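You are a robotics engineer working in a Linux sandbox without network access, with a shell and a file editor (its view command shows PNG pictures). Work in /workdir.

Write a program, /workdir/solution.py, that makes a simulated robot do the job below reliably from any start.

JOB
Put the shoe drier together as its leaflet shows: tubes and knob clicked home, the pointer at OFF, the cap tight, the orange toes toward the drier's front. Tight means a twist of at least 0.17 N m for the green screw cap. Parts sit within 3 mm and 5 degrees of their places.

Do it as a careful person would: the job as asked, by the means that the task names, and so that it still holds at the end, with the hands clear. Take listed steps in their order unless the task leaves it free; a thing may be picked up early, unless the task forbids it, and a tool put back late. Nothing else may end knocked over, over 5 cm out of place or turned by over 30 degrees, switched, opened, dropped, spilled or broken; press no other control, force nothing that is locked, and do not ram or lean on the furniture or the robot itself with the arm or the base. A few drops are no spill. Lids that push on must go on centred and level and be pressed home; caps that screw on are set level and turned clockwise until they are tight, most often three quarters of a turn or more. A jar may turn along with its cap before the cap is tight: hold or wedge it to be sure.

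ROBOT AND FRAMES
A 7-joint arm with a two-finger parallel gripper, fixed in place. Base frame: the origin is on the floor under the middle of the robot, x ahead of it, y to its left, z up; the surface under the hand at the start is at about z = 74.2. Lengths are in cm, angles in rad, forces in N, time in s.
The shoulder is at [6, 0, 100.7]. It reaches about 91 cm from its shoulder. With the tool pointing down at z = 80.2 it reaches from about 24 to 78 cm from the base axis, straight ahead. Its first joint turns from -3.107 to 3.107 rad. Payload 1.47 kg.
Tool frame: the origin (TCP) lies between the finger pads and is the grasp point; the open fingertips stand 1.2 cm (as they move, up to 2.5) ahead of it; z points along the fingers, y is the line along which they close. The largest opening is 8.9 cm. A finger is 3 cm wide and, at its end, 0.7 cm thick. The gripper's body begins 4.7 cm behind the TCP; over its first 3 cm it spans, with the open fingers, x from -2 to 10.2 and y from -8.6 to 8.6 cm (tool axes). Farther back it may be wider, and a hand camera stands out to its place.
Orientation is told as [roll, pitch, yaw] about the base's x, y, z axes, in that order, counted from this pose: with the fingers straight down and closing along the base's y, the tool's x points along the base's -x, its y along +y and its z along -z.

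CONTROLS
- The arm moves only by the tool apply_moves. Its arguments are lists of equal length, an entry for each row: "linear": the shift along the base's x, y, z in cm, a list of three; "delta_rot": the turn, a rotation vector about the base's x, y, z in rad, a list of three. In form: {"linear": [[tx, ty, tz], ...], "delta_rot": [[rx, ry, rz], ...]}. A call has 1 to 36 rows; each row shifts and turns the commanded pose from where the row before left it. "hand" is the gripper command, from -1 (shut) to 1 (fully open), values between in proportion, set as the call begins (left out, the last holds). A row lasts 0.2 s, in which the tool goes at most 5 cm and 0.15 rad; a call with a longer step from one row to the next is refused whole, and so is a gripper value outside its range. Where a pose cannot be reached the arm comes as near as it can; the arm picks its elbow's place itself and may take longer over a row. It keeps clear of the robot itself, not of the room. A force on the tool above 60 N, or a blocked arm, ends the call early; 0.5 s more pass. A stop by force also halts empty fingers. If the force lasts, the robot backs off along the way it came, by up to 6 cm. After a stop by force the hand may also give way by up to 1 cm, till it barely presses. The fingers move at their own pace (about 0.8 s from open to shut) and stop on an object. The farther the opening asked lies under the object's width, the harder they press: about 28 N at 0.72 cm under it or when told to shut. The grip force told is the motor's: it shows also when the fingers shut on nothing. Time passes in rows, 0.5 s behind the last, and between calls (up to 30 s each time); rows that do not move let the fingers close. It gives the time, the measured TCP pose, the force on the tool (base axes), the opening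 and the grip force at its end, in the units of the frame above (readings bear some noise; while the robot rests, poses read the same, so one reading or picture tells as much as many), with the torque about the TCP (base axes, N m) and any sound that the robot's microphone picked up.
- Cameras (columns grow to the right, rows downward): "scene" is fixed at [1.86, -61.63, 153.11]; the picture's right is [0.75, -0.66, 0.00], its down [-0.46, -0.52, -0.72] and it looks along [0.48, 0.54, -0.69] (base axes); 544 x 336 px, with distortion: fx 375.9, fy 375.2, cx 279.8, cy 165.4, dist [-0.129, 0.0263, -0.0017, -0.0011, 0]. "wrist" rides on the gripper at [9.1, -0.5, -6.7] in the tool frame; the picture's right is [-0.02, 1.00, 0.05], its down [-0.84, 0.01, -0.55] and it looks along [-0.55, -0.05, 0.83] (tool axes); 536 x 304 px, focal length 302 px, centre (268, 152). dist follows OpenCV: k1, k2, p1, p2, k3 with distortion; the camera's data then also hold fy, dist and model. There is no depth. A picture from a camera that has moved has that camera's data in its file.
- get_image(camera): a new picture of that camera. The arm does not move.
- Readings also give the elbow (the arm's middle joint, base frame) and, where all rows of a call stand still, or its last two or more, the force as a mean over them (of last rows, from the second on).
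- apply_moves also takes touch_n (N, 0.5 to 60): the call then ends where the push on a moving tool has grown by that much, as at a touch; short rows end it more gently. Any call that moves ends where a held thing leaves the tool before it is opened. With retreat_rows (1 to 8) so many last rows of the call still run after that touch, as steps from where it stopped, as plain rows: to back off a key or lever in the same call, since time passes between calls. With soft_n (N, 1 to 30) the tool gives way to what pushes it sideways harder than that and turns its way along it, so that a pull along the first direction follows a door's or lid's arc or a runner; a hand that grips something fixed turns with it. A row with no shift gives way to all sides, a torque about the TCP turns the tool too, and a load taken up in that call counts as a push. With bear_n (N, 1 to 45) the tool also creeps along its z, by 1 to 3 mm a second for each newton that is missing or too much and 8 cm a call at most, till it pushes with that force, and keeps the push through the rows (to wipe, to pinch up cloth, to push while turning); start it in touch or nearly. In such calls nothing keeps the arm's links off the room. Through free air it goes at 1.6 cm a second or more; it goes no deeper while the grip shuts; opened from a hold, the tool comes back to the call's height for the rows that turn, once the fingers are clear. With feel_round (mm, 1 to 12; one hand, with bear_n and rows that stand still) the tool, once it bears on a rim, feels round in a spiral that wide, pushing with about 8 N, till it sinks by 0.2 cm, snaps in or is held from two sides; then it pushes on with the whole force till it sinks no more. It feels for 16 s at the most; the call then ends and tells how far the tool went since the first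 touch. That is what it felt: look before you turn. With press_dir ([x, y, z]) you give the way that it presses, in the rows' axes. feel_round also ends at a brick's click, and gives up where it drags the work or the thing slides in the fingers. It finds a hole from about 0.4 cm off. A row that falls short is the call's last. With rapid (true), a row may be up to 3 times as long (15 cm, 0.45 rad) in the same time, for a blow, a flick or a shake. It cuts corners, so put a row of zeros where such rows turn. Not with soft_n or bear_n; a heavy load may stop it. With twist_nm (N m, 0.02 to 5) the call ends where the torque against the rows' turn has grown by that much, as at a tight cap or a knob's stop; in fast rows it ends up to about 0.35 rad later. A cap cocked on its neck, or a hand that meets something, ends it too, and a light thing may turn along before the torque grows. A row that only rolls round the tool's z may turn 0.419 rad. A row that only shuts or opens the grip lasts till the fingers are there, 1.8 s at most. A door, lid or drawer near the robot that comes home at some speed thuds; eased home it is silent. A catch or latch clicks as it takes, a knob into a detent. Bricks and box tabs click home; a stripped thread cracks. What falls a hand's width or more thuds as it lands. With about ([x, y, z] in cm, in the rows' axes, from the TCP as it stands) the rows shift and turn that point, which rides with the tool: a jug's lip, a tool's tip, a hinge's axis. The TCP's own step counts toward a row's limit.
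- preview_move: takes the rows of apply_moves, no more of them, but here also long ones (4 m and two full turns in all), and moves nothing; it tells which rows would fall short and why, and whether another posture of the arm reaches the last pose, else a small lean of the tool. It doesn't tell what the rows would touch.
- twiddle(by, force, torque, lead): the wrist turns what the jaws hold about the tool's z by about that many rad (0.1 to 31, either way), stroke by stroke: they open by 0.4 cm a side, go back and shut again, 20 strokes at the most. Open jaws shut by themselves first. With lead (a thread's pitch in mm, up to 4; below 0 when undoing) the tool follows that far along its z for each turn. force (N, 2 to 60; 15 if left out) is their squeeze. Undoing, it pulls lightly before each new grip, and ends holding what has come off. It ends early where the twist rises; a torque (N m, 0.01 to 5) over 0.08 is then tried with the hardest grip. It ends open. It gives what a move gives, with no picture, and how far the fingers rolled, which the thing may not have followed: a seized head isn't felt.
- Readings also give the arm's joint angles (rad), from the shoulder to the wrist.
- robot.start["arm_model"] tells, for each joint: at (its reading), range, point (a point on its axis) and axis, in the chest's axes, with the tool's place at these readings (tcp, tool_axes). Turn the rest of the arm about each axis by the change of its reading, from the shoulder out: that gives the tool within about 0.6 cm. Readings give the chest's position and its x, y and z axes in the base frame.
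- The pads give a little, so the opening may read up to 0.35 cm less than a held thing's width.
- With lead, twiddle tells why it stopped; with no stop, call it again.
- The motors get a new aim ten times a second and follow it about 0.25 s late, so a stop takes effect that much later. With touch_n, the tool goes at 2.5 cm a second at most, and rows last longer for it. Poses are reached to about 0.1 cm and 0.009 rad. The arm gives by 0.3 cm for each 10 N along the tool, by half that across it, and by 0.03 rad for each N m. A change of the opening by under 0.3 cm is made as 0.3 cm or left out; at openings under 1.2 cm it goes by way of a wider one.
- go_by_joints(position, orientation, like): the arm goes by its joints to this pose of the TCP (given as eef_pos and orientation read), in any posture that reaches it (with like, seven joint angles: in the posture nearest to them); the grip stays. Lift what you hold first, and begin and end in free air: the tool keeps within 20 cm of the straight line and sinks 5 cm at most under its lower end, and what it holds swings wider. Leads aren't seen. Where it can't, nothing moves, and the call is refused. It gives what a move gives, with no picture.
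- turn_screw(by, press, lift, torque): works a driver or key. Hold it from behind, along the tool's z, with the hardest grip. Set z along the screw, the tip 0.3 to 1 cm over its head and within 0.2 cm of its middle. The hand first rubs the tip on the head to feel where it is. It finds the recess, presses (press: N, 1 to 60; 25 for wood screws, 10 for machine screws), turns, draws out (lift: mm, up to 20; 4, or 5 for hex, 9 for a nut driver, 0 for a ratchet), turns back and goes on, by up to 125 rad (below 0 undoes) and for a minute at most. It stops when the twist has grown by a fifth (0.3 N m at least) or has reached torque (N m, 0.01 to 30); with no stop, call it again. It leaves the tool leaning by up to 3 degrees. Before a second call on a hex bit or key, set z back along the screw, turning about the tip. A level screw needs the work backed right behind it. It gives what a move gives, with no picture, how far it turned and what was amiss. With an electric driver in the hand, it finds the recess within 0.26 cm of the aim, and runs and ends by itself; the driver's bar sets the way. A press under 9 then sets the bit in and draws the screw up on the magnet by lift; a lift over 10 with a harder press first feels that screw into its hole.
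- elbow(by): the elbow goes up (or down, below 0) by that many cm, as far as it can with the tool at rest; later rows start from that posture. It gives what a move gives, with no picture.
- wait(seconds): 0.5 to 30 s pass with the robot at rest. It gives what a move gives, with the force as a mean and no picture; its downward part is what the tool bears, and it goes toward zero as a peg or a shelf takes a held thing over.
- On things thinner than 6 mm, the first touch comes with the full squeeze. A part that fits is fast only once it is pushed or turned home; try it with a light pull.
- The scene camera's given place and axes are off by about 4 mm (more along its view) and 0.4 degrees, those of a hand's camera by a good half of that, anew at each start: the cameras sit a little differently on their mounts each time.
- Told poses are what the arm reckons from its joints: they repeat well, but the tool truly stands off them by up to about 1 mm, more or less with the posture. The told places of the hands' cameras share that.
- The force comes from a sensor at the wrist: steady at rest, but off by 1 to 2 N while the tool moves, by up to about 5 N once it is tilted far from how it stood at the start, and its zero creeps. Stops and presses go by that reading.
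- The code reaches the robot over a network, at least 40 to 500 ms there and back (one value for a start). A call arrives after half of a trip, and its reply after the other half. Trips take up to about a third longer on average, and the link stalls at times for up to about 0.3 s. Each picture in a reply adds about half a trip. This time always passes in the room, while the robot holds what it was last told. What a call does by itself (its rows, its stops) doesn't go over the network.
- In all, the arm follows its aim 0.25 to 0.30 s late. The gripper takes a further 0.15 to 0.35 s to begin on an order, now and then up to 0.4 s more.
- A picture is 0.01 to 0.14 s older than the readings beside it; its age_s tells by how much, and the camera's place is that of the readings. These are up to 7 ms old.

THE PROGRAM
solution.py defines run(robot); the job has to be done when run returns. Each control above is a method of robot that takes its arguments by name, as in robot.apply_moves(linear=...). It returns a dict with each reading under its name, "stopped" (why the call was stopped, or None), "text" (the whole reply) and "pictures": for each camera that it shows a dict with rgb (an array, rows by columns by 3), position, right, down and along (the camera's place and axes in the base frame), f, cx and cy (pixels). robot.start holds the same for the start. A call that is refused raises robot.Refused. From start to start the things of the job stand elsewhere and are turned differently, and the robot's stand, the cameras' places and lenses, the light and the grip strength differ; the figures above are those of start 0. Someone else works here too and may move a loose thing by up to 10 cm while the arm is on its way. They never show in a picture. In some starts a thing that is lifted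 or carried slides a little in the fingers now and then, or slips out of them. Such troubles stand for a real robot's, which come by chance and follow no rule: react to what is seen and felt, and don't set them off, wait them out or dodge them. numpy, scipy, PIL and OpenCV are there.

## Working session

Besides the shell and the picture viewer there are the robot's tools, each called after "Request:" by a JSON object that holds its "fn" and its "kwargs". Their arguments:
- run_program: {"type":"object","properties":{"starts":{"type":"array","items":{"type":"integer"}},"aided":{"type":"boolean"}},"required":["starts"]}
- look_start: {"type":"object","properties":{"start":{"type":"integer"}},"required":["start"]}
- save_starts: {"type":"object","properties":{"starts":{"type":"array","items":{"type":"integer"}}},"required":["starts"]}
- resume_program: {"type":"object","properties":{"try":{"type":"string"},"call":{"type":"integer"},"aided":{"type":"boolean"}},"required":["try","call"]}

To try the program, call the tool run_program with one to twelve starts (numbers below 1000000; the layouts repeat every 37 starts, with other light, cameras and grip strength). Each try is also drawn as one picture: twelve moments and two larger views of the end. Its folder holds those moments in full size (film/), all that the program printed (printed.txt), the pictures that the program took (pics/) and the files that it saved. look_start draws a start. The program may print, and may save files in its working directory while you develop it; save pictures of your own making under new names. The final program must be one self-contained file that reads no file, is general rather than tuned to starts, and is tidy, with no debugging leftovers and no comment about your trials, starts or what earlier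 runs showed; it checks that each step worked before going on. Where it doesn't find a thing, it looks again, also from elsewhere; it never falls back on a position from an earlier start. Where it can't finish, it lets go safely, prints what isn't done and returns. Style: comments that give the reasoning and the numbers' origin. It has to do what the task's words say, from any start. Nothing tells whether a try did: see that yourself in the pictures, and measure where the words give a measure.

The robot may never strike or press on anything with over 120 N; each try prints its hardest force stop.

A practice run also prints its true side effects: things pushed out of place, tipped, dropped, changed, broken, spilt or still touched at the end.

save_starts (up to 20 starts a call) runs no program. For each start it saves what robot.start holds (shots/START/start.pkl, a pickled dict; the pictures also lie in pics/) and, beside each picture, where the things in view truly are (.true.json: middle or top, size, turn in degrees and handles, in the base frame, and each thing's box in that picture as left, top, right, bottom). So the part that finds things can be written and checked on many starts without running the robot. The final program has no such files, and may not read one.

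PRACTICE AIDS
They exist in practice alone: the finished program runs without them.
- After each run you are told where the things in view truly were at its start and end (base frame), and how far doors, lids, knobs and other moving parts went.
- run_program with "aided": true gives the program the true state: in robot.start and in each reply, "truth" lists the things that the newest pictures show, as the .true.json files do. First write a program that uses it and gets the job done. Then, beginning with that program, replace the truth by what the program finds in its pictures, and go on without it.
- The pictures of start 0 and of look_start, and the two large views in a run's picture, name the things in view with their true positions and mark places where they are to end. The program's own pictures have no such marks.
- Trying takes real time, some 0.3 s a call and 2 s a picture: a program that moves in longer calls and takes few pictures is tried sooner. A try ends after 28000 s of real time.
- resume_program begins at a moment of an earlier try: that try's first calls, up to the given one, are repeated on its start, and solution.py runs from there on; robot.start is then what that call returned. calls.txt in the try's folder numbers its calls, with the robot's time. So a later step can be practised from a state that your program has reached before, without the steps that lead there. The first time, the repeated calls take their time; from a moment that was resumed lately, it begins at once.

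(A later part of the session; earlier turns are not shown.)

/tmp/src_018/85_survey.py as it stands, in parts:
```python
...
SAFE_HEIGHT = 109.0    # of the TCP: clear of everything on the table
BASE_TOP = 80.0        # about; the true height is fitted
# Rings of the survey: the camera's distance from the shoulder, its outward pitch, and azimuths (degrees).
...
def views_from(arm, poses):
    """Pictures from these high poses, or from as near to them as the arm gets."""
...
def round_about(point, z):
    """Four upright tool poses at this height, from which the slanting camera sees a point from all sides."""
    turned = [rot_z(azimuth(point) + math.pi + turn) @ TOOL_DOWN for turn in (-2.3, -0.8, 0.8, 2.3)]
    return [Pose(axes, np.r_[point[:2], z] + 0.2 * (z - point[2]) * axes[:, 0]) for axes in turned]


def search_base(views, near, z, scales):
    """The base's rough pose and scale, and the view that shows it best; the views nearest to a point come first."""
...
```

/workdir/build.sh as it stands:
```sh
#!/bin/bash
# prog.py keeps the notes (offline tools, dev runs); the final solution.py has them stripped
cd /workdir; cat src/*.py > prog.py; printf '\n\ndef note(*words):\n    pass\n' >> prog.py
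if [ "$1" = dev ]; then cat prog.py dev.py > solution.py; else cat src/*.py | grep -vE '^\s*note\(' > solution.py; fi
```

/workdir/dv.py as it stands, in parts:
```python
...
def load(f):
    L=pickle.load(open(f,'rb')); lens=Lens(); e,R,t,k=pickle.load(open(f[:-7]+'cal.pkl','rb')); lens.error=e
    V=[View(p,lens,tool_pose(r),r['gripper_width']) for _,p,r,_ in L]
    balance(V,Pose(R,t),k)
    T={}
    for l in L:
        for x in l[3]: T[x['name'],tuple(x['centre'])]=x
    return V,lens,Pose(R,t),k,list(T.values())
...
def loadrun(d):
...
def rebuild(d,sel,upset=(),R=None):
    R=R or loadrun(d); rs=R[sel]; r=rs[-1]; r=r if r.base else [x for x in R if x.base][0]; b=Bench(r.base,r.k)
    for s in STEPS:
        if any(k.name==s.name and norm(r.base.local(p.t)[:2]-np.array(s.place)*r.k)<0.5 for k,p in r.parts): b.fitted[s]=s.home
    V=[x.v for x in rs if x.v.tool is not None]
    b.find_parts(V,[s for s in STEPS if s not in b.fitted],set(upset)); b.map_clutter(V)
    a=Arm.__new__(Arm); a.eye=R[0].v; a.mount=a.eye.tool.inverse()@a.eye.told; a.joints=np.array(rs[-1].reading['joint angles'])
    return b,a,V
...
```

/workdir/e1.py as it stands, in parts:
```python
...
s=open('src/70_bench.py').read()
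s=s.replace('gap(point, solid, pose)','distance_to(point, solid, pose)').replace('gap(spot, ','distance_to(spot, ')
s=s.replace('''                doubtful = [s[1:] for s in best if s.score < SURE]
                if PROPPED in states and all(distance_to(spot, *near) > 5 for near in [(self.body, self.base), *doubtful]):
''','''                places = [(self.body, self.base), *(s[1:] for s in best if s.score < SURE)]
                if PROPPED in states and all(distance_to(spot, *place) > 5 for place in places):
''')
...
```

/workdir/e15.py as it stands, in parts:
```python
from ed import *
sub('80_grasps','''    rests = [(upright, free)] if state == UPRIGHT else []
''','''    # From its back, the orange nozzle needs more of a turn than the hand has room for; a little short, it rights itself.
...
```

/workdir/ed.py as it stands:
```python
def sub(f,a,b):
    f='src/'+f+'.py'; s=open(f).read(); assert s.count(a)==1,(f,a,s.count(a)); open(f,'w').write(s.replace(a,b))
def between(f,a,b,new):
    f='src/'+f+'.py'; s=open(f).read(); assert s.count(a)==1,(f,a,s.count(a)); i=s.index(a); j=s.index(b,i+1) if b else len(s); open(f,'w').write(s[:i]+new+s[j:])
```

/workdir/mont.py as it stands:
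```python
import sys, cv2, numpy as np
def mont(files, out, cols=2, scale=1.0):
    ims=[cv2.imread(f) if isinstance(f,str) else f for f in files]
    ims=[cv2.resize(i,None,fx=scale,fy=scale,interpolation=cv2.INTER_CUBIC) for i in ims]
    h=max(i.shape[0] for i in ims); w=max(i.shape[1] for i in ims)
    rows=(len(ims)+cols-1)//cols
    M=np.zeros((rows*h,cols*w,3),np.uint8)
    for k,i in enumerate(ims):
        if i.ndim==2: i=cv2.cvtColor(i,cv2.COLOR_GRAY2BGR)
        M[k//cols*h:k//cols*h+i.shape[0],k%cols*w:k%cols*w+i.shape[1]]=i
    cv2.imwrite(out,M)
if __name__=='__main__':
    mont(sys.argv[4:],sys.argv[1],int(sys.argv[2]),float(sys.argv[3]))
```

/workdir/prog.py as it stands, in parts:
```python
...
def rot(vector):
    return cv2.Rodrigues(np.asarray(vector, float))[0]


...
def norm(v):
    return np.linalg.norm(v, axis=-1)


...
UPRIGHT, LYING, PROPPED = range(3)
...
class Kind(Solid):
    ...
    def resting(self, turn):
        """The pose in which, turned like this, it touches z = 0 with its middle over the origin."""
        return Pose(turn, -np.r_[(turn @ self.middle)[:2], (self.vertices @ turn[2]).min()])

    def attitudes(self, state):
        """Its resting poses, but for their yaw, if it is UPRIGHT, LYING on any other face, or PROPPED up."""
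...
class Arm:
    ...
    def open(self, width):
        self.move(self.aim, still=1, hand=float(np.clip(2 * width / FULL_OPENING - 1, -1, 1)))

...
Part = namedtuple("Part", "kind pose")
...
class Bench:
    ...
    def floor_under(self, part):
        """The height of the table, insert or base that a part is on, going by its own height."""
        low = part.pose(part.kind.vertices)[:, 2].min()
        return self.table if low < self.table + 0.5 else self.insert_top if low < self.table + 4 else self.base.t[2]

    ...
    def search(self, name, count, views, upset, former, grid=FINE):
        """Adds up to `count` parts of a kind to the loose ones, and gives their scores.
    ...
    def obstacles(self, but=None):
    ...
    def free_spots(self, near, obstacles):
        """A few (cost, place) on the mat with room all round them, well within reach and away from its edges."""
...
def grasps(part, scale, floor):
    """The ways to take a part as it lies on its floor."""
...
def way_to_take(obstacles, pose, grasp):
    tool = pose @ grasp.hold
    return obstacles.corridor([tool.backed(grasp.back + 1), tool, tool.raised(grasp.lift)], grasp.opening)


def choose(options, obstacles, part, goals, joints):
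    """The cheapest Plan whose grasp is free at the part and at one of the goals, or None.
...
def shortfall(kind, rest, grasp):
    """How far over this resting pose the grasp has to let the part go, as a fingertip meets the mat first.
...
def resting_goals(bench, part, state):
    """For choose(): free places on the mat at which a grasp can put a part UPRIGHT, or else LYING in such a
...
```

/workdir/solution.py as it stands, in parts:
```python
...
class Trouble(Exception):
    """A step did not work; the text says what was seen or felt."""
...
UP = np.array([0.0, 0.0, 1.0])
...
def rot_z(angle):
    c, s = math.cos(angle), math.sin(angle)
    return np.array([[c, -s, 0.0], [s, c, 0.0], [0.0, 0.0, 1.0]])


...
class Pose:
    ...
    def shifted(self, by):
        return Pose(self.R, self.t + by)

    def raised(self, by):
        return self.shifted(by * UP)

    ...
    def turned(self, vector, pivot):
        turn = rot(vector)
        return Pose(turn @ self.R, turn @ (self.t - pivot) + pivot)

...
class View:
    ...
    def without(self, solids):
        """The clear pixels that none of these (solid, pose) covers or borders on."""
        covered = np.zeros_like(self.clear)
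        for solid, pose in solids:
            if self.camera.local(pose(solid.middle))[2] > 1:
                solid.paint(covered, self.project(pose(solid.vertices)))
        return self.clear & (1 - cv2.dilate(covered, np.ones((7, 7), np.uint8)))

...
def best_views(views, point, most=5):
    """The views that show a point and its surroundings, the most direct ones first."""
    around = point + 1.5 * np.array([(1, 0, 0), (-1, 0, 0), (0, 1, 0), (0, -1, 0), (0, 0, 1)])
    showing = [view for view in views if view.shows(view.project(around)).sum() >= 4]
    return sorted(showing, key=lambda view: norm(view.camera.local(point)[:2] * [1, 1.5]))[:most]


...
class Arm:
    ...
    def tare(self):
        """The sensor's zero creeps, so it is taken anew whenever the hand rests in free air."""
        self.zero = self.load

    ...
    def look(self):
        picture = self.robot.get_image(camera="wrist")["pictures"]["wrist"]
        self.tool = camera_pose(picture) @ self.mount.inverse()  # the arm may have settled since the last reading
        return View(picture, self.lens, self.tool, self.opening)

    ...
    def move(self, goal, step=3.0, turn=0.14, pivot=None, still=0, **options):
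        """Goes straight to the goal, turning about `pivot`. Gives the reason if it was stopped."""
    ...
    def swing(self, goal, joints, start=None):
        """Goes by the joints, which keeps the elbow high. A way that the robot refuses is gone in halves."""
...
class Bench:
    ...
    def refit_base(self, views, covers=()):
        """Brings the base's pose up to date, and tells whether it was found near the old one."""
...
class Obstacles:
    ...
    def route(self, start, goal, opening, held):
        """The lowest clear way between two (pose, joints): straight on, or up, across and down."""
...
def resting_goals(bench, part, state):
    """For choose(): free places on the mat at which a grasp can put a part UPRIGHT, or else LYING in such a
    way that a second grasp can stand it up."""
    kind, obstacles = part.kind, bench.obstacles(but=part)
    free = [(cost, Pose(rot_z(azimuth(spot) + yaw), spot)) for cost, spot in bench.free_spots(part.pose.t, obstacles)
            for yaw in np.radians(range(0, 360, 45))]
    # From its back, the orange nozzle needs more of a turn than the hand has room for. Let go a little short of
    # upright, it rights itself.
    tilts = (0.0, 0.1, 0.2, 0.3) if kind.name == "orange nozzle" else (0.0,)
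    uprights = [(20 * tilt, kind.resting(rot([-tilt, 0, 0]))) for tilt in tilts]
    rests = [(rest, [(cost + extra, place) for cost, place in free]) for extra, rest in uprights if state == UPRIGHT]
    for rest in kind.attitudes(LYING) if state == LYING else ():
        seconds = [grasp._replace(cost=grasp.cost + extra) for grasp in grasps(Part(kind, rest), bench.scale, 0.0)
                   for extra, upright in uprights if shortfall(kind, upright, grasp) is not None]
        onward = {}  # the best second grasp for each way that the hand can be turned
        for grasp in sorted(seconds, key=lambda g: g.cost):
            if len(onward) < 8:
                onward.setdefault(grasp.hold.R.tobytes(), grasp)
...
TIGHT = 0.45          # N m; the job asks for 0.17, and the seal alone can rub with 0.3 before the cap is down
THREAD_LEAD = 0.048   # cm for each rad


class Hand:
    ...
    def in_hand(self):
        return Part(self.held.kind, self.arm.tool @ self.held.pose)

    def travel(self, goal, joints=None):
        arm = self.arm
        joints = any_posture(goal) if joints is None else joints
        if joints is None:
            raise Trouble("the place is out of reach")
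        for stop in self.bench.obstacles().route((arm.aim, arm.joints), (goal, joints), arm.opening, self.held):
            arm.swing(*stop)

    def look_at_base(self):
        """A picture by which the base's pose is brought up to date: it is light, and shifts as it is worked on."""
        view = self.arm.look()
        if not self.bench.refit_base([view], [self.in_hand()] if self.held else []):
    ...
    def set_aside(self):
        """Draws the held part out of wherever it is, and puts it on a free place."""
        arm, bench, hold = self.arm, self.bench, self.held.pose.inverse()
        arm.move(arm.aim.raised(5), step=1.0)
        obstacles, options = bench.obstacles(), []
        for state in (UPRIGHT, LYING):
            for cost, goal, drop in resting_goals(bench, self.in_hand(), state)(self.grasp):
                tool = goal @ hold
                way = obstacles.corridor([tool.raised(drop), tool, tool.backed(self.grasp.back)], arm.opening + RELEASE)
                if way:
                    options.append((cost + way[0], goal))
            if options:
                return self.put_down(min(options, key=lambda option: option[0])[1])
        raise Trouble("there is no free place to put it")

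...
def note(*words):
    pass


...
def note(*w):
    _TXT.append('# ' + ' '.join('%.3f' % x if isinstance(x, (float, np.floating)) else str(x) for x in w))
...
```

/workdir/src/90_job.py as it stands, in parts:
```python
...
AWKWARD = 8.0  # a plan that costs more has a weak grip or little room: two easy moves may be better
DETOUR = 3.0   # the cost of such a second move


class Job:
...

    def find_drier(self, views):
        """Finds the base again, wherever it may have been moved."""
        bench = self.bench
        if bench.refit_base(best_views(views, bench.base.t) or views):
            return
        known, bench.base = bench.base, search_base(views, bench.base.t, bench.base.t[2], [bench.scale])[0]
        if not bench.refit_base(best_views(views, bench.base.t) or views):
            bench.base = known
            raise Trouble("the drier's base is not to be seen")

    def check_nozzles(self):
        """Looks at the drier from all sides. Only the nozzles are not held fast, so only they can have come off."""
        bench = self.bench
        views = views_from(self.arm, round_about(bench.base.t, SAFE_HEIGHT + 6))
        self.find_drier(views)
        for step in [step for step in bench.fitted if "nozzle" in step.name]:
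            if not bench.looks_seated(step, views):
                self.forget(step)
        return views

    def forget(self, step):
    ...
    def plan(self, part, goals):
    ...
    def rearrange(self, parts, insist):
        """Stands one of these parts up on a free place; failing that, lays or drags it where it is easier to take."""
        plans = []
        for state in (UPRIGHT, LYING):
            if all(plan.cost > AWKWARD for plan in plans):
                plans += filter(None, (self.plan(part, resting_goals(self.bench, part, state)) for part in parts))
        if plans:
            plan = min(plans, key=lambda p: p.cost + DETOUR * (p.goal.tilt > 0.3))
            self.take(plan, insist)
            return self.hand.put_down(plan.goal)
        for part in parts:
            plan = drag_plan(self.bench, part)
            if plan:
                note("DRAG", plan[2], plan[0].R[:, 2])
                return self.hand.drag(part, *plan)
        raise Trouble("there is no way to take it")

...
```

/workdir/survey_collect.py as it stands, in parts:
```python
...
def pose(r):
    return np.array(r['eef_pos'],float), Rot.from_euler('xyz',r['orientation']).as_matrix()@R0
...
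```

```bash
cd /workdir && cat dv.py; cat t53.py; cat ed.py; cat > t61.py <<'E'
import re,glob,numpy as np
rows=[]
for f in sorted(glob.glob('runs/0[12][5-9]_start*/trace.txt')+glob.glob('runs/022_start*/trace.txt')):
    prev=None
    for l in open(f):
        m=re.search(r'^\s+(\d+) (\w+) .* F=(\[.*?\])',l)
        if not m: continue
        F=np.array(eval(m[3]))
        if m[2]=='go_by' and prev is not None: rows.append((min(np.linalg.norm(F-prev),np.linalg.norm(F)),np.linalg.norm(F),f[5:-10],m[1]))
        prev=F
rows.sort(reverse=True); print(len(rows))
for r in rows[:30]: print('%.1f %.1f %s %s'%r)
E
python3 t61.py
```

```text
from prog import *
import pickle,glob,time,json,sys
from mont import mont
np.set_printoptions(precision=3,suppress=True,linewidth=200)
def overlay(v,pts,size=440,pad=15,txt='',cols=((0,255,255),(255,0,255),(0,255,0))):
    if not isinstance(pts,list): pts=[pts]
    U=[v.project(p) for p in pts]; u=np.concatenate(U).clip(0,[535,303]); lo=np.maximum(u.min(0).astype(int)-pad,0); hi=u.max(0).astype(int)+pad
    im=v.raw[lo[1]:hi[1],lo[0]:hi[0],::-1]; z=size/max(im.shape)
    im=cv2.resize(im,None,fx=z,fy=z,interpolation=cv2.INTER_CUBIC)
    for u,c in zip(U,cols):
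        for q in (u-lo+.5)*z-.5: cv2.circle(im,(int(q[0]*16),int(q[1]*16)),12,c,-1,cv2.LINE_AA,4)
    cv2.putText(im,txt,(3,14),0,.5,(0,0,255),1)
    return im
def load(f):
    L=pickle.load(open(f,'rb')); lens=Lens(); e,R,t,k=pickle.load(open(f[:-7]+'cal.pkl','rb')); lens.error=e
    V=[View(p,lens,tool_pose(r),r['gripper_width']) for _,p,r,_ in L]
    balance(V,Pose(R,t),k)
    T={}
    for l in L:
        for x in l[3]: T[x['name'],tuple(x['centre'])]=x
    return V,lens,Pose(R,t),k,list(T.values())
NAMES={'cedar scent block':'cedar','air filter':'filter','black timer knob':'knob','green screw cap':'cap','short air tube':'short tube','long air tube':'long tube','blue glove nozzle':'blue nozzle','orange shoe nozzle':'orange nozzle'}
def truepose(t,k):
    R=rot_z(np.radians(t['yaw'])); c=np.r_[t['centre'][:2],t['foot_top_z'][0]]
    if 'orange' in t['name']: c+=R@[0,1.25*k,0]
    return Pose(R,c)
class Rec: pass
def loadrun(d):
    L=pickle.load(open(f'runs/{d}/log.pkl','rb')); lens=Lens(); e=[l['lens'] for l in L if l['lens']][-1]; lens.error,lens.gain=e; out=[]
    k=[l['base'][2] for l in L if l['base']][-1]; K={n:Kind(n,k) for n in SECTIONS}
    for i,l in enumerate(L):
        r=Rec(); p=dict(l['pic']); p['rgb']=cv2.imdecode(p['rgb'],1); r.i=i; r.n=l['n']; r.k=k; r.K=K; r.reading=l['reading']; r.truth=l['truth']
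        r.v=View(p,Lens()) if p['rgb'].shape[0]==336 else View(p,lens,camera_pose(p)@camera_pose(L[0]['pic']).inverse()@tool_pose(L[0]['reading']),l['reading']['gripper_width'])
        r.held=l['held'] and Part(K[l['held'][0]],Pose(*l['held'][1:])); r.base=l['base'] and Pose(*l['base'][:2]); r.parts=[Part(K[n],Pose(R,t)) for n,R,t in l['parts'] or []]
        out.append(r)
    return out
def rebuild(d,sel,upset=(),R=None):
    R=R or loadrun(d); rs=R[sel]; r=rs[-1]; r=r if r.base else [x for x in R if x.base][0]; b=Bench(r.base,r.k)
    for s in STEPS:
        if any(k.name==s.name and norm(r.base.local(p.t)[:2]-np.array(s.place)*r.k)<0.5 for k,p in r.parts): b.fitted[s]=s.home
    V=[x.v for x in rs if x.v.tool is not None]
    b.find_parts(V,[s for s in STEPS if s not in b.fitted],set(upset)); b.map_clutter(V)
    a=Arm.__new__(Arm); a.eye=R[0].v; a.mount=a.eye.tool.inverse()@a.eye.told; a.joints=np.array(rs[-1].reading['joint angles'])
    return b,a,V
def planview(b,z=5,lo=(-10,-60),hi=(100,90)):
    im=np.zeros((int((hi[1]-lo[1])*z),int((hi[0]-lo[0])*z),3),np.uint8); o=b.obstacles()
    for p,be in sorted(zip(o.points.tolist(),o.berth),key=lambda t:t[0][2]):
        h=int(60+(p[2]-b.table)*6.5); cv2.circle(im,(int((p[0]-lo[0])*z),int((p[1]-lo[1])*z)),3 if be else 1,(0,h//2,h) if be else (h,h,0),-1)
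    return im
# Monte-Carlo: upright nozzles/cedar on the mat at any yaw, moved by up to 10 cm
from dv import *
from multiprocessing import Pool
def one(arg):
    f,seed=arg; rng=np.random.default_rng(seed)
    b,a,T=pickle.load(open(f,'rb')); b.unsure=set(); b.mistaken=[]; t0=time.process_time()
    b.kinds={n:Kind(n,b.scale) for n in SECTIONS}; b.loose=[Part(b.kinds[k.name],p) for k,p in b.loose]
    def plan(part,goals): return choose(sorted(grasps(part,b.scale,b.floor_under(part)),key=lambda g:g.cost),b.obstacles(but=part),part,goals,a.joints)
    far=max((p for p in b.loose if 'nozzle' in p.kind.name),key=lambda p:radius(p.pose.t))
    n=11 if seed%4 else 9; s=STEPS[n]; b.loose=[]
    for x in STEPS[:n]: b.fitted[x]=x.home
    k=b.kinds[s.name]; tree=cKDTree(b.obstacles().points[:,:2])
    while True:
        p=far.pose.t+(seed%2)*rng.uniform(0,10)*rot_z(rng.uniform(0,7))[:,0]
        if seed%2==0 or tree.query(p[:2])[0]>5: break
    part=Part(k,Pose(rot_z(rng.uniform(0,7)),p)); b.loose.append(part); r=''
    for _ in range(4):
        q=plan(part,fitting_goals(a,b,s))
        if q: r+='F'; break
        q=plan(part,resting_goals(b,part,UPRIGHT)); q2=(not q or q.cost>8) and plan(part,resting_goals(b,part,LYING))
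        if q2 and (not q or q2.cost+3<q.cost): q=q2; r+='L'
        if q: r+='S%.0f/%.0f l%d %s '%(q.cost,q.grasp.cost,np.degrees(q.grasp.lean),'y' if abs(q.grasp.hold.R[1,1])>.5 else 'x'); new=q.goal
        else:
            q=drag_plan(b,part)
            if not q: r+='NONE'; break
            r+='d%.0f '%(q[0].t[2]-b.table); new=part.pose.shifted(q[2])
        b.loose.remove(part); part=Part(k,new); b.loose.append(part)
    return None if r=='F' else '%d:%s %s r%.0f %s %.0fs'%(seed,f.split('start')[1][:-4],k.name[:3],radius(p),r,time.process_time()-t0)
F=list({f.split('start')[1]:f for f in sorted(glob.glob('v/b_*.pkl'))}.values())
if __name__=='__main__':
  print(len(F))
  with Pool(2) as p: print(' | '.join(filter(None,p.map(one,[(F[(i*7+i//12)%len(F)],i) for i in eval(sys.argv[1])],1))))
def sub(f,a,b):
    f='src/'+f+'.py'; s=open(f).read(); assert s.count(a)==1,(f,a,s.count(a)); open(f,'w').write(s.replace(a,b))
def between(f,a,b,new):
    f='src/'+f+'.py'; s=open(f).read(); assert s.count(a)==1,(f,a,s.count(a)); i=s.index(a); j=s.index(b,i+1) if b else len(s); open(f,'w').write(s[:i]+new+s[j:])
7842
25.3 44.3 029_start20 233
14.0 14.0 015_start22 185
10.3 10.3 029_start20 230
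6.8 6.8 015_start22 357
6.0 6.0 022_start137 300
5.8 5.8 018_start114 401
4.5 4.5 015_start19 71
4.4 4.9 015_start19 201
4.4 4.4 015_start19 311
4.1 4.1 029_start19 217
3.6 3.6 016_start30 240
3.5 3.5 016_start30 87
3.5 3.5 017_start19 263
3.4 3.5 016_start26 41
3.3 3.3 029_start20 214
3.0 3.0 016_start26 100
3.0 3.7 016_start30 50
2.9 2.9 016_start26 191
2.7 2.7 016_start19 53
2.7 2.7 017_start29 104
2.5 2.5 016_start26 154
2.5 2.5 029_start19 245
2.4 2.4 017_start19 199
2.3 2.8 017_start19 181
2.3 2.6 019_start127 503
2.2 2.9 015_start19 77
2.2 2.3 029_start19 42
2.1 2.1 029_start19 53
2.1 2.1 015_start19 819
2.1 2.1 018_start120 4
```

```bash
cd /workdir && grep -B4 -A4 -E "^  300 " runs/022_start137/trace.txt | cut -c1-170; echo; grep -B4 -A4 -E "^  401 " runs/018_start114/trace.txt | cut -c1-170; cat > t62.py <<'E'
from dv import *
R=loadrun('029_start19')
b,a,V=rebuild('029_start19',slice(0,21),R=R)
r=[x for x in R if x.n>=120][2]
b.loose=[Part(b.kinds[k.name],p) for k,p in r.parts]
part=b.loose[-1]; print(part.kind.name,part.pose.t,part.pose.R)
pickle.dump((b,a,None),open('v/onback.pk','wb'))
k=part.kind
for at in k.attitudes(LYING): print(at.R[2],at.t)
def ups(part,floor):
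    out=[]
    for g in grasps(part,b.scale,floor):
        for t in (0,.1,.2,.3,.4,.5):
            if shortfall(k,k.resting(rot([-t,0,0])),g) is not None:
                out.append((round(g.cost,1),round(np.degrees(g.lean)),t,bool(way_to_take(b.obstacles(but=b.loose[-1]),part.pose,g)))); break
    return sorted(out)
print(ups(part,b.table))
at=min(k.attitudes(LYING),key=lambda at:norm(at.R[2]-part.pose.R[2]))
print(ups(Part(k,at),0.0))
E
python3 t62.py
```

```text
# grip 0.006
  297 apply {} t=483.0 p=[55.3, 40.13, 90.92] o=[-0.004, 0.002, -1.459] F=[1.0, -0.2, 2.3] mF=None T=[-0.06, -0.16, 0.02] w=2.13 j7=-0.991 ez=121.41  
  298 go_by {} t=484.5 p=[55.18, 40.11, 104.22] o=[-0.007, 0.002, -1.457] F=[0.1, 0.4, 0.0] mF=None T=[-0.07, 0.03, 0.02] w=2.13 j7=-0.988 ez=120.99  
  299 go_by {} t=487.9 p=[57.42, 2.24, 104.29] o=[-0.002, 0.0, 1.833] F=[0.5, 0.0, -0.4] mF=None T=[-0.01, 0.09, 0.01] w=2.13 j7=1.346 ez=129.19  
  300 go_by {} t=489.0 p=[57.56, 2.3, 96.7] o=[-0.005, 0.002, 1.834] F=[0.0, 0.4, 6.0] mF=None T=[-0.12, 0.11, 0.01] w=2.13 j7=1.346 ez=128.9  
  301 look[59]
# base 0.961 244 [-0.042 -0.013] 0.002
  302 apply {'touch_n': 3} t=490.3 p=[57.55, 2.3, 96.7] o=[-0.005, 0.002, 1.834] F=[0.0, 0.2, 0.7] mF=None T=[-0.04, 0.05, 0.02] w=2.13 j7=1.346 ez=128.89 stopped in row 
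  303 apply {} t=491.2 p=[57.48, 2.3, 97.1] o=[0.006, -0.002, 1.834] F=[0.4, 0.1, -1.1] mF=None T=[-0.01, 0.05, 0.01] w=2.13 j7=1.342 ez=128.9  

  398 apply {'hand': -1.0} t=613.3 p=[50.79, 47.14, 79.95] o=[-0.003, -0.005, 2.162] F=[0.8, 0.3, 0.7] mF=[0.84, 0.21, 0.75] T=[-0.03, 0.14, 0.01] w=4.75 j7=1.791 ez=117.
# grip -0.011
  399 apply {} t=614.5 p=[50.82, 47.14, 82.85] o=[-0.003, -0.005, 2.162] F=[0.5, 0.1, -0.2] mF=None T=[-0.02, 0.09, 0.01] w=4.75 j7=1.789 ez=118.39  
  400 go_by {} t=615.9 p=[50.84, 47.19, 101.79] o=[-0.003, -0.005, 2.162] F=[0.5, 0.4, 0.4] mF=None T=[-0.06, 0.08, 0.0] w=4.75 j7=1.789 ez=119.72  
  401 go_by {} t=617.9 p=[57.95, 16.12, 103.51] o=[-0.007, 0.005, 2.637] F=[1.8, -5.0, 2.2] mF=None T=[0.45, 0.18, 0.0] w=0.0 j7=0.799 ez=128.12 the held thing left the t
# TROUBLE the part slipped out of the fingers
  402 apply {'hand': -1.0} t=618.8 p=[57.6, 17.31, 103.23] o=[-0.005, -0.003, 2.653] F=[0.8, 0.2, 0.7] mF=[0.51, 0.43, 0.77] T=[-0.03, 0.12, 0.01] w=0.0 j7=0.805 ez=128.1
  403 apply {'hand': 0.29464422293244463} t=620.4 p=[57.6, 17.33, 103.23] o=[-0.005, -0.003, 2.653] F=[0.9, 0.2, 0.7] mF=[0.75, 0.23, 0.7] T=[-0.02, 0.13, 0.01] w=5.72 j7
  404 apply {} t=622.0 p=[57.54, 17.31, 108.12] o=[-0.005, -0.003, 2.653] F=[0.7, 0.2, 0.6] mF=None T=[-0.03, 0.1, 0.01] w=5.72 j7=0.806 ez=128.0  
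orange nozzle [37.613 33.586 76.42 ] [[-1.     0.021 -0.017]
 [ 0.026  0.619 -0.785]
 [-0.006 -0.785 -0.619]]
[-0.    -0.831 -0.557] [-0.013 -3.414  3.016]
[0.    0.957 0.291] [-0.013  3.681  1.294]
[-0.998  0.     0.065] [-3.621  0.72   1.711]
[0.998 0.    0.065] [3.62  0.72  1.711]
[-0.694  0.694  0.189] [-2.235  2.942  1.885]
[0.694 0.694 0.189] [2.22  2.952 1.885]
[(4.8, 100, 0.4, True), (4.8, 105, 0.5, True), (4.9, 95, 0.4, True), (5.0, 90, 0.3, True), (5.2, -80, 0.5, True), (5.3, -75, 0.4, False), (5.4, -70, 0.3, False), (5.5, -65, 0.2, False), (5.5, -60, 0.1, False), (7.2, 100, 0.4, True), (7.2, 105, 0.5, True), (7.3, 95, 0.4, True), (7.4, 90, 0.3, True), (7.5, -85, 0.5, True), (7.5, 105, 0.5, True), (7.6, -80, 0.5, True), (7.7, -75, 0.4, False), (7.8, -70, 0.3, False), (7.9, -65, 0.2, False), (7.9, -60, 0.1, False), (7.9, -60, 0.1, False), (8.8, 100, 0.4, True), (8.8, 105, 0.5, True), (8.9, 95, 0.4, True), (9.0, -90, 0.5, True), (9.0, 90, 0.3, False), (9.1, -85, 0.4, True), (9.2, -80, 0.4, True), (9.3, -75, 0.3, False), (9.4, -70, 0.2, False), (9.5, -65, 0.1, False), (9.5, -60, 0.1, False), (11.2, 100, 0.4, True), (11.2, 105, 0.5, True), (11.3, 95, 0.4, True), (11.4, -90, 0.5, True), (11.4, 90, 0.3, True), (11.5, -85, 0.4, True), (11.6, -80, 0.3, True), (11.7, -75, 0.3, False), (11.8, -70, 0.2, False), (11.9, -65, 0.1, False), (11.9, -60, 0, False)]
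[(3.4, 105, 0.5, False), (3.5, 100, 0.4, False), (3.9, -60, 0.1, False), (4.0, -55, 0.1, False), (4.7, 105, 0.5, False), (4.8, 100, 0.4, False), (4.9, 90, 0.3, False), (4.9, 95, 0.4, False), (5.0, 85, 0.2, False), (5.1, -80, 0.5, False), (5.2, -75, 0.4, False), (5.3, -70, 0.3, False), (5.4, -65, 0.2, False), (5.5, -60, 0.1, False), (5.6, -55, 0.1, False), (5.9, 105, 0.5, False), (6.0, 100, 0.4, False), (7.1, 105, 0.5, False), (7.1, 105, 0.5, False), (7.2, 100, 0.4, False), (7.2, 100, 0.4, False), (7.3, -90, 0.5, False), (7.3, 90, 0.3, False), (7.3, 90, 0.3, False), (7.3, 95, 0.4, False), (7.3, 95, 0.4, False), (7.4, -85, 0.4, False), (7.4, -85, 0.5, False), (7.4, 85, 0.2, False), (7.4, 85, 0.2, False), (7.4, 105, 0.5, False), (7.5, -80, 0.4, False), (7.5, -80, 0.5, False), (7.5, 100, 0.4, False), (7.6, -75, 0.3, False), (7.6, -75, 0.4, False), (7.6, 95, 0.4, False), (7.7, -90, 0.5, False), (7.7, -70, 0.2, False), (7.7, -70, 0.3, False), (7.7, 90, 0.3, False), (7.8, -85, 0.4, False), (7.8, -65, 0.1, False), (7.8, -65, 0.2, False), (7.8, 85, 0.2, False), (7.9, -80, 0.3, False), (7.9, -60, 0.1, False), (7.9, -60, 0.1, False), (8.0, -75, 0.2, False), (8.0, -55, 0, False), (8.0, -55, 0, False), (8.7, 105, 0.5, False), (8.8, 100, 0.4, False), (8.9, -90, 0.5, False), (8.9, 90, 0.3, False), (8.9, 95, 0.4, False), (9.0, -85, 0.4, False), (9.0, 85, 0.2, False), (9.1, -80, 0.4, False), (9.2, -75, 0.3, False), (9.3, -70, 0.2, False), (9.4, -65, 0.1, False), (9.5, -60, 0.1, False), (9.6, -55, 0, False), (11.1, 105, 0.5, False), (11.1, 105, 0.5, False), (11.2, 100, 0.4, False), (11.3, -90, 0.5, False), (11.3, 90, 0.3, False), (11.3, 95, 0.4, False), (11.4, -85, 0.4, False), (11.4, 85, 0.2, False), (11.5, -80, 0.3, False), (11.5, 80, 0.1, False), (11.6, -75, 0.3, False), (11.7, -70, 0.2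, False), (11.8, -65, 0.1, False), (11.9, -60, 0, False), (12.0, -55, 0, False)]
```

```bash
cd /workdir && cat > t63.py <<'E'
from dv import *
b,a,_=pickle.load(open('v/onback.pk','rb'))
part=b.loose[-1]; k=part.kind; ob=b.obstacles(but=part)
print([(round(c,1),s.round(0)) for c,s in b.free_spots(part.pose.t,ob)])
for st in (UPRIGHT,LYING):
    t=time.process_time()
    q=choose(sorted(grasps(part,b.scale,b.floor_under(part)),key=lambda g:g.cost),ob,part,resting_goals(b,part,st),a.joints)
    print(st,q and (q.cost,q.grasp.cost,np.degrees(q.grasp.lean),q.goal.t,q.goal.R[:,2]),time.process_time()-t)
E
python3 t63.py; cat t20.py; ls v/b_*.pkl | wc -l
```

```text
[(np.float64(0.8), array([38., 30., 73.])), (np.float64(1.2), array([44., 36., 73.])), (np.float64(1.4), array([32., 26., 73.])), (np.float64(1.6), array([26., 59., 73.])), (np.float64(1.8), array([14., 41., 73.])), (np.float64(2.7), array([50., 41., 73.]))]
0 (np.float64(19.70273426720181), 7.4173550338494305, np.float64(90.0), array([13.124, 41.082, 73.521]), array([ 0.291, -0.053,  0.955])) 0.5089422720000001
1 (np.float64(11.621235846714518), 1.631319016943181, np.float64(-130.0), array([37.568, 33.914, 76.137]), array([-0.013, -0.83 , -0.557])) 3.9518556499999997
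# Monte-Carlo: planning coverage for fallen parts between their pick place and their seat
from dv import *
from multiprocessing import Pool
def one(arg):
    f,seed=arg; rng=np.random.default_rng(seed)
    b,a,T=pickle.load(open(f,'rb')); b.unsure=set(); b.mistaken=[]; t0=time.process_time()
    b.kinds={n:Kind(n,b.scale) for n in SECTIONS}; b.loose=[Part(b.kinds[k.name],p) for k,p in b.loose]
    def plan(part,goals): return choose(sorted(grasps(part,b.scale,b.floor_under(part)),key=lambda g:g.cost),b.obstacles(but=part),part,goals,a.joints)
    n=seed%12
    for s in STEPS[:n+1]:
        part=[p for p in b.loose if p.kind.name==s.name][0]; b.loose.remove(part)
        if s is not STEPS[n]: b.fitted[s]=s.home
    k=part.kind; A=[x for x in k.attitudes(LYING) if (k.round and k.name!='cedar' or abs(x.R[2,2])<.9) and (k.round or min(abs(x.R[2,:2]))<.3)]
    tree=cKDTree(b.obstacles().points); seat=b.base(b.seat(s,0).t)
    while True:
        p=part.pose.t+rng.uniform(.2,1)*(seat-part.pose.t)+rng.normal(0,5,3); p[2]=b.floor(p); at=A[rng.integers(len(A))]
        pose=Pose(rot_z(rng.uniform(0,7)),p)@at; sk=pose(k.skin); hi=sk[sk[:,2]>p[2]+.7]
        if tree.query(hi)[0].min()>.5 and all(b.floor(q)<=p[2] for q in sk[::5]): break
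    part=Part(k,pose); b.loose.append(part); r=''
    for _ in range(5):
        q=plan(part,resting_goals(b,part,UPRIGHT))
        if q: r+='S%.0f'%q.cost; break
        q=plan(part,resting_goals(b,part,LYING))
        if q: r+='l'; new=q.goal
        else:
            q=drag_plan(b,part)
            if not q: r+='NONE'; break
            r+='d'; new=part.pose.shifted(q[2])
        b.loose.remove(part); part=Part(k,new); b.loose.append(part)
    return '%d:%s %s%s@%.0f %s %.0fs'%(seed,f.split('start')[1][:-4],k.name[:3],(-at.R[2]).round(1).tolist() if 'S' not in r else '',p[2]-b.table,r,time.process_time()-t0)
F=list({f.split('start')[1]:f for f in sorted(glob.glob('v/b_*.pkl'))}.values())
if __name__=='__main__':
  with Pool(2) as p: print(' | '.join(p.map(one,[(F[(i*7+i//12)%len(F)],i) for i in eval(sys.argv[1])],1)))
23
```

```bash
cd /workdir && cat > e.py <<'E'
from ed import *
sub('88_hand','''THREAD_LEAD = 0.048   # cm for each rad
''','''THREAD_LEAD = 0.048   # cm for each rad
BUMP = 8.0            # N; tilting the hand changes the sensor's reading by up to 5
''')
sub('88_hand','''            raise Trouble("the place is out of reach")
        for stop in self.bench.obstacles().route((arm.aim, arm.joints), (goal, joints), arm.opening, self.held):
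            arm.swing(*stop)
''','''            raise Trouble("the place is out of reach")
        arm.tare()
        for stop in self.bench.obstacles().route((arm.aim, arm.joints), (goal, joints), arm.opening, self.held):
            arm.swing(*stop)
            if norm(arm.force) > BUMP:
                raise Trouble("the hand met something on its way")
''')
sub('88_hand','''        arm.move(arm.aim.raised(5), step=1.0)
        obstacles, options''','''        arm.move(arm.aim.raised(5), step=1.0)
        if not bench.refit_base([arm.look()], [self.in_hand()]):  # it may now stand on what was a free place
            views = views_from(arm, round_about(bench.base.t, OVER_DRIER))
            for view in views:
                view.clear = view.without([(self.held.kind, view.tool @ self.held.pose)])
            find_drier(bench, views)
        obstacles, options''')
between('90_job','    def find_drier(self, views):','    def check_nozzles','')
s=open('src/90_job.py').read().replace('self.find_drier(views)','find_drier(bench, views)').replace('SAFE_HEIGHT + 6','OVER_DRIER'); open('src/90_job.py','w').write(s)
sub('85_survey','''BASE_TOP = 80.0 ''','''OVER_DRIER = 115.0     # from here the camera sees the whole drier, nozzles and all
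BASE_TOP = 80.0 ''')
sub('85_survey','''    raise Trouble("the drier's base is not to be seen")
''','''    raise Trouble("the drier's base is not to be seen")


def find_drier(bench, views):
    """Finds the base again, with what is on it by now, wherever it may have been moved."""
    if bench.refit_base(best_views(views, bench.base.t) or views):
        return
    known, bench.base = bench.base, search_base(views, bench.base.t, bench.base.t[2], [bench.scale])[0]
    if not bench.refit_base(best_views(views, bench.base.t) or views):
        bench.base = known
        raise Trouble("the drier's base is not to be seen")
''')
sub('90_job','''DETOUR = 3.0   # the cost of such a second move
''','''DETOUR = 3.0   # the cost of such a second move; it grows with each grasp, so that detours come to an end
''')
sub('90_job','p.cost + DETOUR * (p.goal.tilt > 0.3))','p.cost + DETOUR * max(1, len(self.failed)) * (p.goal.tilt > 0.3))')
sub('80_grasps','''Let go a little short of
    # upright, it rights itself.
    tilts = (0.0, 0.1, 0.2, 0.3) if''','''Let go short of upright,
    # it rights itself or rocks on onto its toe, from where it is easy to stand up.
    tilts = (0.0, 0.1, 0.2, 0.3, 0.4) if''')
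sub('80_grasps','(20 * tilt, kind','(12 * tilt, kind')
E
python3 e.py && ./build.sh dev && python3 t63.py && tail -c 200 src/85_survey.py | cat -A | tail -4
cat > dev_mv.py <<'E'


# ======== practice: the program's idea of the base is made wrong once it holds a part ========
_take = Job.take
def _t(self, plan, insist):
    _take(self, plan, insist); b = self.bench
    if plan.part.kind.name in ('filter', 'short tube') and plan.part.kind.name not in _ST:
        _ST[plan.part.kind.name] = 1; rng = np.random.default_rng(len(_LOG))
        note('WRONG', b.base.t, b.base.yaw)
        b.base = b.base.turned(rng.uniform(-.3, .3) * UP, b.base.t).shifted(rng.uniform(3, 10) * rot_z(rng.uniform(0, 7))[:, 0])
Job.take = _t
E
cat dev_mv.py >> solution.py
```

```text
[(np.float64(0.8), array([38., 30., 73.])), (np.float64(1.2), array([44., 36., 73.])), (np.float64(1.4), array([32., 26., 73.])), (np.float64(1.6), array([26., 59., 73.])), (np.float64(1.8), array([14., 41., 73.])), (np.float64(2.7), array([50., 41., 73.]))]
0 (np.float64(13.542707140230876), 5.01735503384943, np.float64(90.0), array([31.494, 25.25 , 73.648]), array([-0.004,  0.389,  0.921])) 0.994446956
1 (np.float64(10.021235846714518), 1.631319016943181, np.float64(-130.0), array([37.568, 33.914, 76.137]), array([-0.013, -0.83 , -0.557])) 3.808695054
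        bench.base = known$
        raise Trouble("the drier's base is not to be seen")$
$
$
```

Request:
{"fn": "run_program", "kwargs": {"starts": [20,22,5,11], "aided": true}}

```text
start 20: the program ran to its end; ended at 1227 s after 647 calls; force stops 0; side effects: none; picture: runs/030_start20/film.png
truly, at the start (base frame, cm): shoe drier base middle [41.9, 34.9, 76.7], turned -44.0 degrees; orange shoe nozzle middle [18.0, 74.0, 77.3], turned -105.0 degrees; blue glove nozzle middle [50.6, 44.7, 77.1], turned 140.0 degrees; orange shoe nozzle middle [25.5, 36.2, 77.3], turned 175.0 degrees; blue glove nozzle middle [42.6, -1.6, 77.1], turned 27.0 degrees; air filter middle [9.8, 51.0, 77.0], turned 123.0 degrees; cedar scent block middle [35.7, 59.7, 75.0], turned 125.0 degrees; long air tube middle [62.8, 14.1, 80.7], turned 124.0 degrees; short air tube middle [23.9, 60.1, 78.3], turned -58.0 degrees; long air tube middle [57.5, 21.9, 80.7], turned -55.0 degrees; short air tube middle [29.0, 52.1, 78.3], turned 123.0 degrees; green screw cap middle [46.8, 6.7, 76.5], turned -141.0 degrees; black timer knob middle [13.9, 44.7, 76.1], turned -124.0 degrees; packing insert middle [53.0, 13.1, 74.3], turned -56.0 degrees
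truly, at the end (base frame, cm): shoe drier base middle [41.9, 34.9, 76.7], turned -44.0 degrees; orange shoe nozzle middle [18.0, 74.0, 77.3], turned -105.0 degrees; blue glove nozzle middle [50.6, 44.7, 77.1], turned 140.0 degrees; orange shoe nozzle middle [25.5, 36.2, 77.3], turned 175.0 degrees; blue glove nozzle middle [42.6, -1.6, 77.1], turned 27.0 degrees; air filter middle [31.5, 22.9, 76.2], turned 42.0 degrees; cedar scent block middle [37.9, 34.6, 79.4], turned 106.0 degrees; long air tube middle [62.8, 14.1, 80.7], turned 124.0 degrees; short air tube middle [23.9, 60.1, 78.3], turned -58.0 degrees; long air tube middle [57.5, 21.9, 80.7], turned -55.0 degrees; short air tube middle [29.1, 52.1, 78.3], turned 123.0 degrees; green screw cap middle [46.8, 6.7, 76.5], turned -141.0 degrees; black timer knob middle [13.9, 44.7, 76.1], turned -124.0 degrees; packing insert middle [53.0, 13.1, 74.3], turned -56.0 degrees
truly, parts that move: card box left lid wing turns from 90 (shut) to 0 (open) degrees: 0 at the start, 0 to 0 on the way, 0 at the end; card box left back ear turns from 90 (shut) to 0 (open) degrees: 0 at the start, 0 to 0 on the way, 0 at the end; card box lid turns from 90 (shut) to 0 (open) degrees: 0 at the start, 0 to 0 on the way, 0 at the end; card box lid flap turns from 90 (shut) to 0 (open) degrees: 0 at the start, 0 to 0 on the way, 0 at the end; card box left side turns from 90 (shut) to 0 (open) degrees: -0 at the start, -0 to -0 on the way, -0 at the end
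filter: the base is no longer where it was seen
filter: from close by, it is not where it seemed to be
filter: from close by, it is not where it seemed to be
filter: it is not to be seen
filter: it is not to be seen
filter: it is not to be seen
filter: it is not to be seen
filter: from close by, it is not where it seemed to be
Not done: filter, knob, cap, short tube, short tube, long tube, long tube, blue nozzle, blue nozzle, orange nozzle, orange nozzle

start 22: the program ran to its end; ended at 906 s after 600 calls; force stops 0; side effects: none; picture: runs/030_start22/film.png
truly, at the start (base frame, cm): shoe drier base middle [54.3, 13.0, 78.6], turned -88.0 degrees; orange shoe nozzle middle [71.9, 40.4, 79.3], turned -38.0 degrees; blue glove nozzle middle [34.8, 21.2, 79.0], turned 149.0 degrees; orange shoe nozzle middle [33.3, 12.5, 79.3], turned -132.0 degrees; blue glove nozzle middle [64.4, -4.3, 79.0], turned 64.0 degrees; air filter middle [36.4, -7.2, 78.9], turned -96.0 degrees; cedar scent block middle [38.8, 57.1, 76.7], turned -31.0 degrees; long air tube middle [56.5, 46.6, 83.0], turned 100.0 degrees; short air tube middle [54.5, -10.0, 80.4], turned -99.0 degrees; long air tube middle [58.4, 36.4, 83.0], turned -80.0 degrees; short air tube middle [53.0, -20.2, 80.4], turned 82.0 degrees; green screw cap middle [38.8, 35.6, 78.4], turned -85.0 degrees; black timer knob middle [32.4, -17.4, 77.9], turned 64.0 degrees; packing insert middle [48.1, 39.8, 75.9], turned -80.0 degrees
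truly, at the end (base frame, cm): shoe drier base middle [54.3, 13.0, 78.6], turned -88.0 degrees; orange shoe nozzle middle [57.2, 7.3, 95.9], turned -89.0 degrees; blue glove nozzle middle [51.4, 3.4, 90.5], turned 92.0 degrees; orange shoe nozzle middle [57.0, 19.0, 95.9], turned -88.0 degrees; blue glove nozzle middle [50.9, 22.5, 90.5], turned 92.0 degrees; air filter middle [58.4, 13.2, 80.2], turned -88.0 degrees; long air tube middle [58.6, 7.3, 85.9], turned 92.0 degrees; short air tube middle [51.4, 3.4, 83.3], turned 92.0 degrees; long air tube middle [58.3, 19.0, 85.9], turned -88.0 degrees; short air tube middle [50.9, 22.5, 83.3], turned 92.0 degrees; green screw cap middle [50.9, 16.0, 82.6], turned 175.0 degrees; black timer knob middle [51.0, 9.9, 82.1], turned -89.0 degrees
truly, parts that move: card box lid flap turns from 90 (shut) to 0 (open) degrees: 0 at the start, 0 to 0 on the way, 0 at the end; card box left lid wing turns from 90 (shut) to 0 (open) degrees: 0 at the start, 0 to 0 on the way, 0 at the end; card box lid turns from 90 (shut) to 0 (open) degrees: 0 at the start, 0 to 0 on the way, 0 at the end
filter: the base is no longer where it was seen
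short tube: the base is no longer where it was seen
The shoe drier is put together.

start 5: the program ran to its end; ended at 1279 s after 694 calls; force stops 0; side effects: none; picture: runs/030_start5/film.png
truly, at the start (base frame, cm): shoe drier base middle [41.4, 45.3, 77.1], turned -36.0 degrees; orange shoe nozzle middle [5.8, 68.7, 77.7], turned 33.0 degrees; blue glove nozzle middle [34.0, 70.2, 77.5], turned -47.0 degrees; orange shoe nozzle middle [31.9, 35.1, 77.7], turned 117.0 degrees; blue glove nozzle middle [60.5, 40.8, 77.5], turned 154.0 degrees; air filter middle [43.1, 20.3, 77.3], turned 129.0 degrees; cedar scent block middle [22.4, 37.3, 75.4], turned 119.0 degrees; long air tube middle [62.1, 23.5, 81.1], turned 129.0 degrees; short air tube middle [23.4, 67.3, 78.7], turned -39.0 degrees; long air tube middle [56.1, 30.9, 81.1], turned 129.0 degrees; short air tube middle [30.7, 61.3, 78.7], turned -39.0 degrees; green screw cap middle [18.7, 48.3, 76.9], turned 0.0 degrees; black timer knob middle [48.3, 15.3, 76.4], turned -146.0 degrees; oven cleaner can middle [73.2, 6.8, 84.5], turned -1.0 degrees; packing insert middle [52.3, 21.7, 74.6], turned -51.0 degrees
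truly, at the end (base frame, cm): shoe drier base middle [41.3, 45.3, 77.1], turned -36.0 degrees; orange shoe nozzle middle [38.6, 50.6, 92.9], turned -36.0 degrees; blue glove nozzle middle [46.7, 37.9, 87.9], turned -36.0 degrees; orange shoe nozzle middle [47.2, 44.3, 92.9], turned -36.0 degrees; blue glove nozzle middle [32.7, 48.1, 87.9], turned -36.0 degrees; air filter middle [43.6, 48.4, 78.5], turned -36.0 degrees; long air tube middle [39.3, 51.5, 83.7], turned -36.0 degrees; short air tube middle [46.7, 37.9, 81.4], turned 144.0 degrees; long air tube middle [47.8, 45.3, 83.7], turned 144.0 degrees; short air tube middle [32.6, 48.1, 81.4], turned -36.0 degrees; green screw cap middle [37.3, 44.5, 80.7], turned -171.0 degrees; black timer knob middle [41.8, 41.2, 80.2], turned -37.0 degrees; packing insert middle [21.5, 57.6, 74.6], turned -39.0 degrees
truly, parts that move: card box left lid wing turns from 90 (shut) to 0 (open) degrees: 0 at the start, 0 to 0 on the way, 0 at the end; card box left back ear turns from 90 (shut) to 0 (open) degrees: 0 at the start, 0 to 0 on the way, 0 at the end; card box lid flap turns from 90 (shut) to 0 (open) degrees: 0 at the start, 0 to 0 on the way, 0 at the end
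filter: the base is no longer where it was seen
short tube: the base is no longer where it was seen
orange nozzle: it is no longer where it was seen
The shoe drier is put together.

start 11: the program ran to its end; ended at 944 s after 582 calls; force stops 0; side effects: none; picture: runs/030_start11/film.png
truly, at the start (base frame, cm): shoe drier base middle [52.7, 3.0, 78.4], turned -95.0 degrees; orange shoe nozzle middle [38.6, 11.6, 79.1], turned -37.0 degrees; blue glove nozzle middle [67.3, 3.3, 78.8], turned 77.0 degrees; orange shoe nozzle middle [23.4, -26.0, 79.1], turned -51.0 degrees; blue glove nozzle middle [33.4, 2.0, 78.8], turned 7.0 degrees; air filter middle [39.4, -18.2, 78.7], turned 79.0 degrees; cedar scent block middle [27.5, 11.3, 76.4], turned 11.0 degrees; long air tube middle [55.5, 26.2, 82.9], turned 84.0 degrees; short air tube middle [56.2, -32.4, 80.2], turned -99.0 degrees; long air tube middle [58.2, -21.8, 82.9], turned 79.0 degrees; short air tube middle [56.6, 36.9, 80.2], turned -98.0 degrees; green screw cap middle [36.5, 30.5, 78.2], turned 157.0 degrees; black timer knob middle [37.2, -25.9, 77.6], turned -25.0 degrees; packing insert middle [46.2, 32.6, 75.6], turned -96.0 degrees; oven cleaner can middle [73.3, 33.6, 85.3], turned -177.0 degrees
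truly, at the end (base frame, cm): shoe drier base middle [52.7, 3.0, 78.4], turned -95.0 degrees; orange shoe nozzle middle [56.2, 8.8, 96.4], turned -95.0 degrees; blue glove nozzle middle [48.6, -6.6, 90.7], turned -95.0 degrees; orange shoe nozzle middle [55.2, -3.2, 96.4], turned -95.0 degrees; blue glove nozzle middle [50.3, 13.2, 90.7], turned 85.0 degrees; air filter middle [57.0, 2.7, 80.0], turned -95.0 degrees; long air tube middle [56.5, -3.4, 86.0], turned -95.0 degrees; short air tube middle [48.6, -6.6, 83.3], turned 85.0 degrees; long air tube middle [57.5, 8.7, 86.0], turned -95.0 degrees; short air tube middle [50.3, 13.2, 83.3], turned -95.0 degrees; green screw cap middle [49.5, 6.4, 82.5], turned -13.0 degrees; black timer knob middle [49.0, 0.2, 82.0], turned -95.0 degrees
truly, parts that move: card box lid flap turns from 90 (shut) to 0 (open) degrees: 0 at the start, 0 to 0 on the way, 0 at the end; card box left lid wing turns from 90 (shut) to 0 (open) degrees: 0 at the start, 0 to 0 on the way, 0 at the end; card box lid turns from 90 (shut) to 0 (open) degrees: 0 at the start, 0 to 0 on the way, 0 at the end
filter: the base is no longer where it was seen
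short tube: the base is no longer where it was seen
The shoe drier is put together.
```

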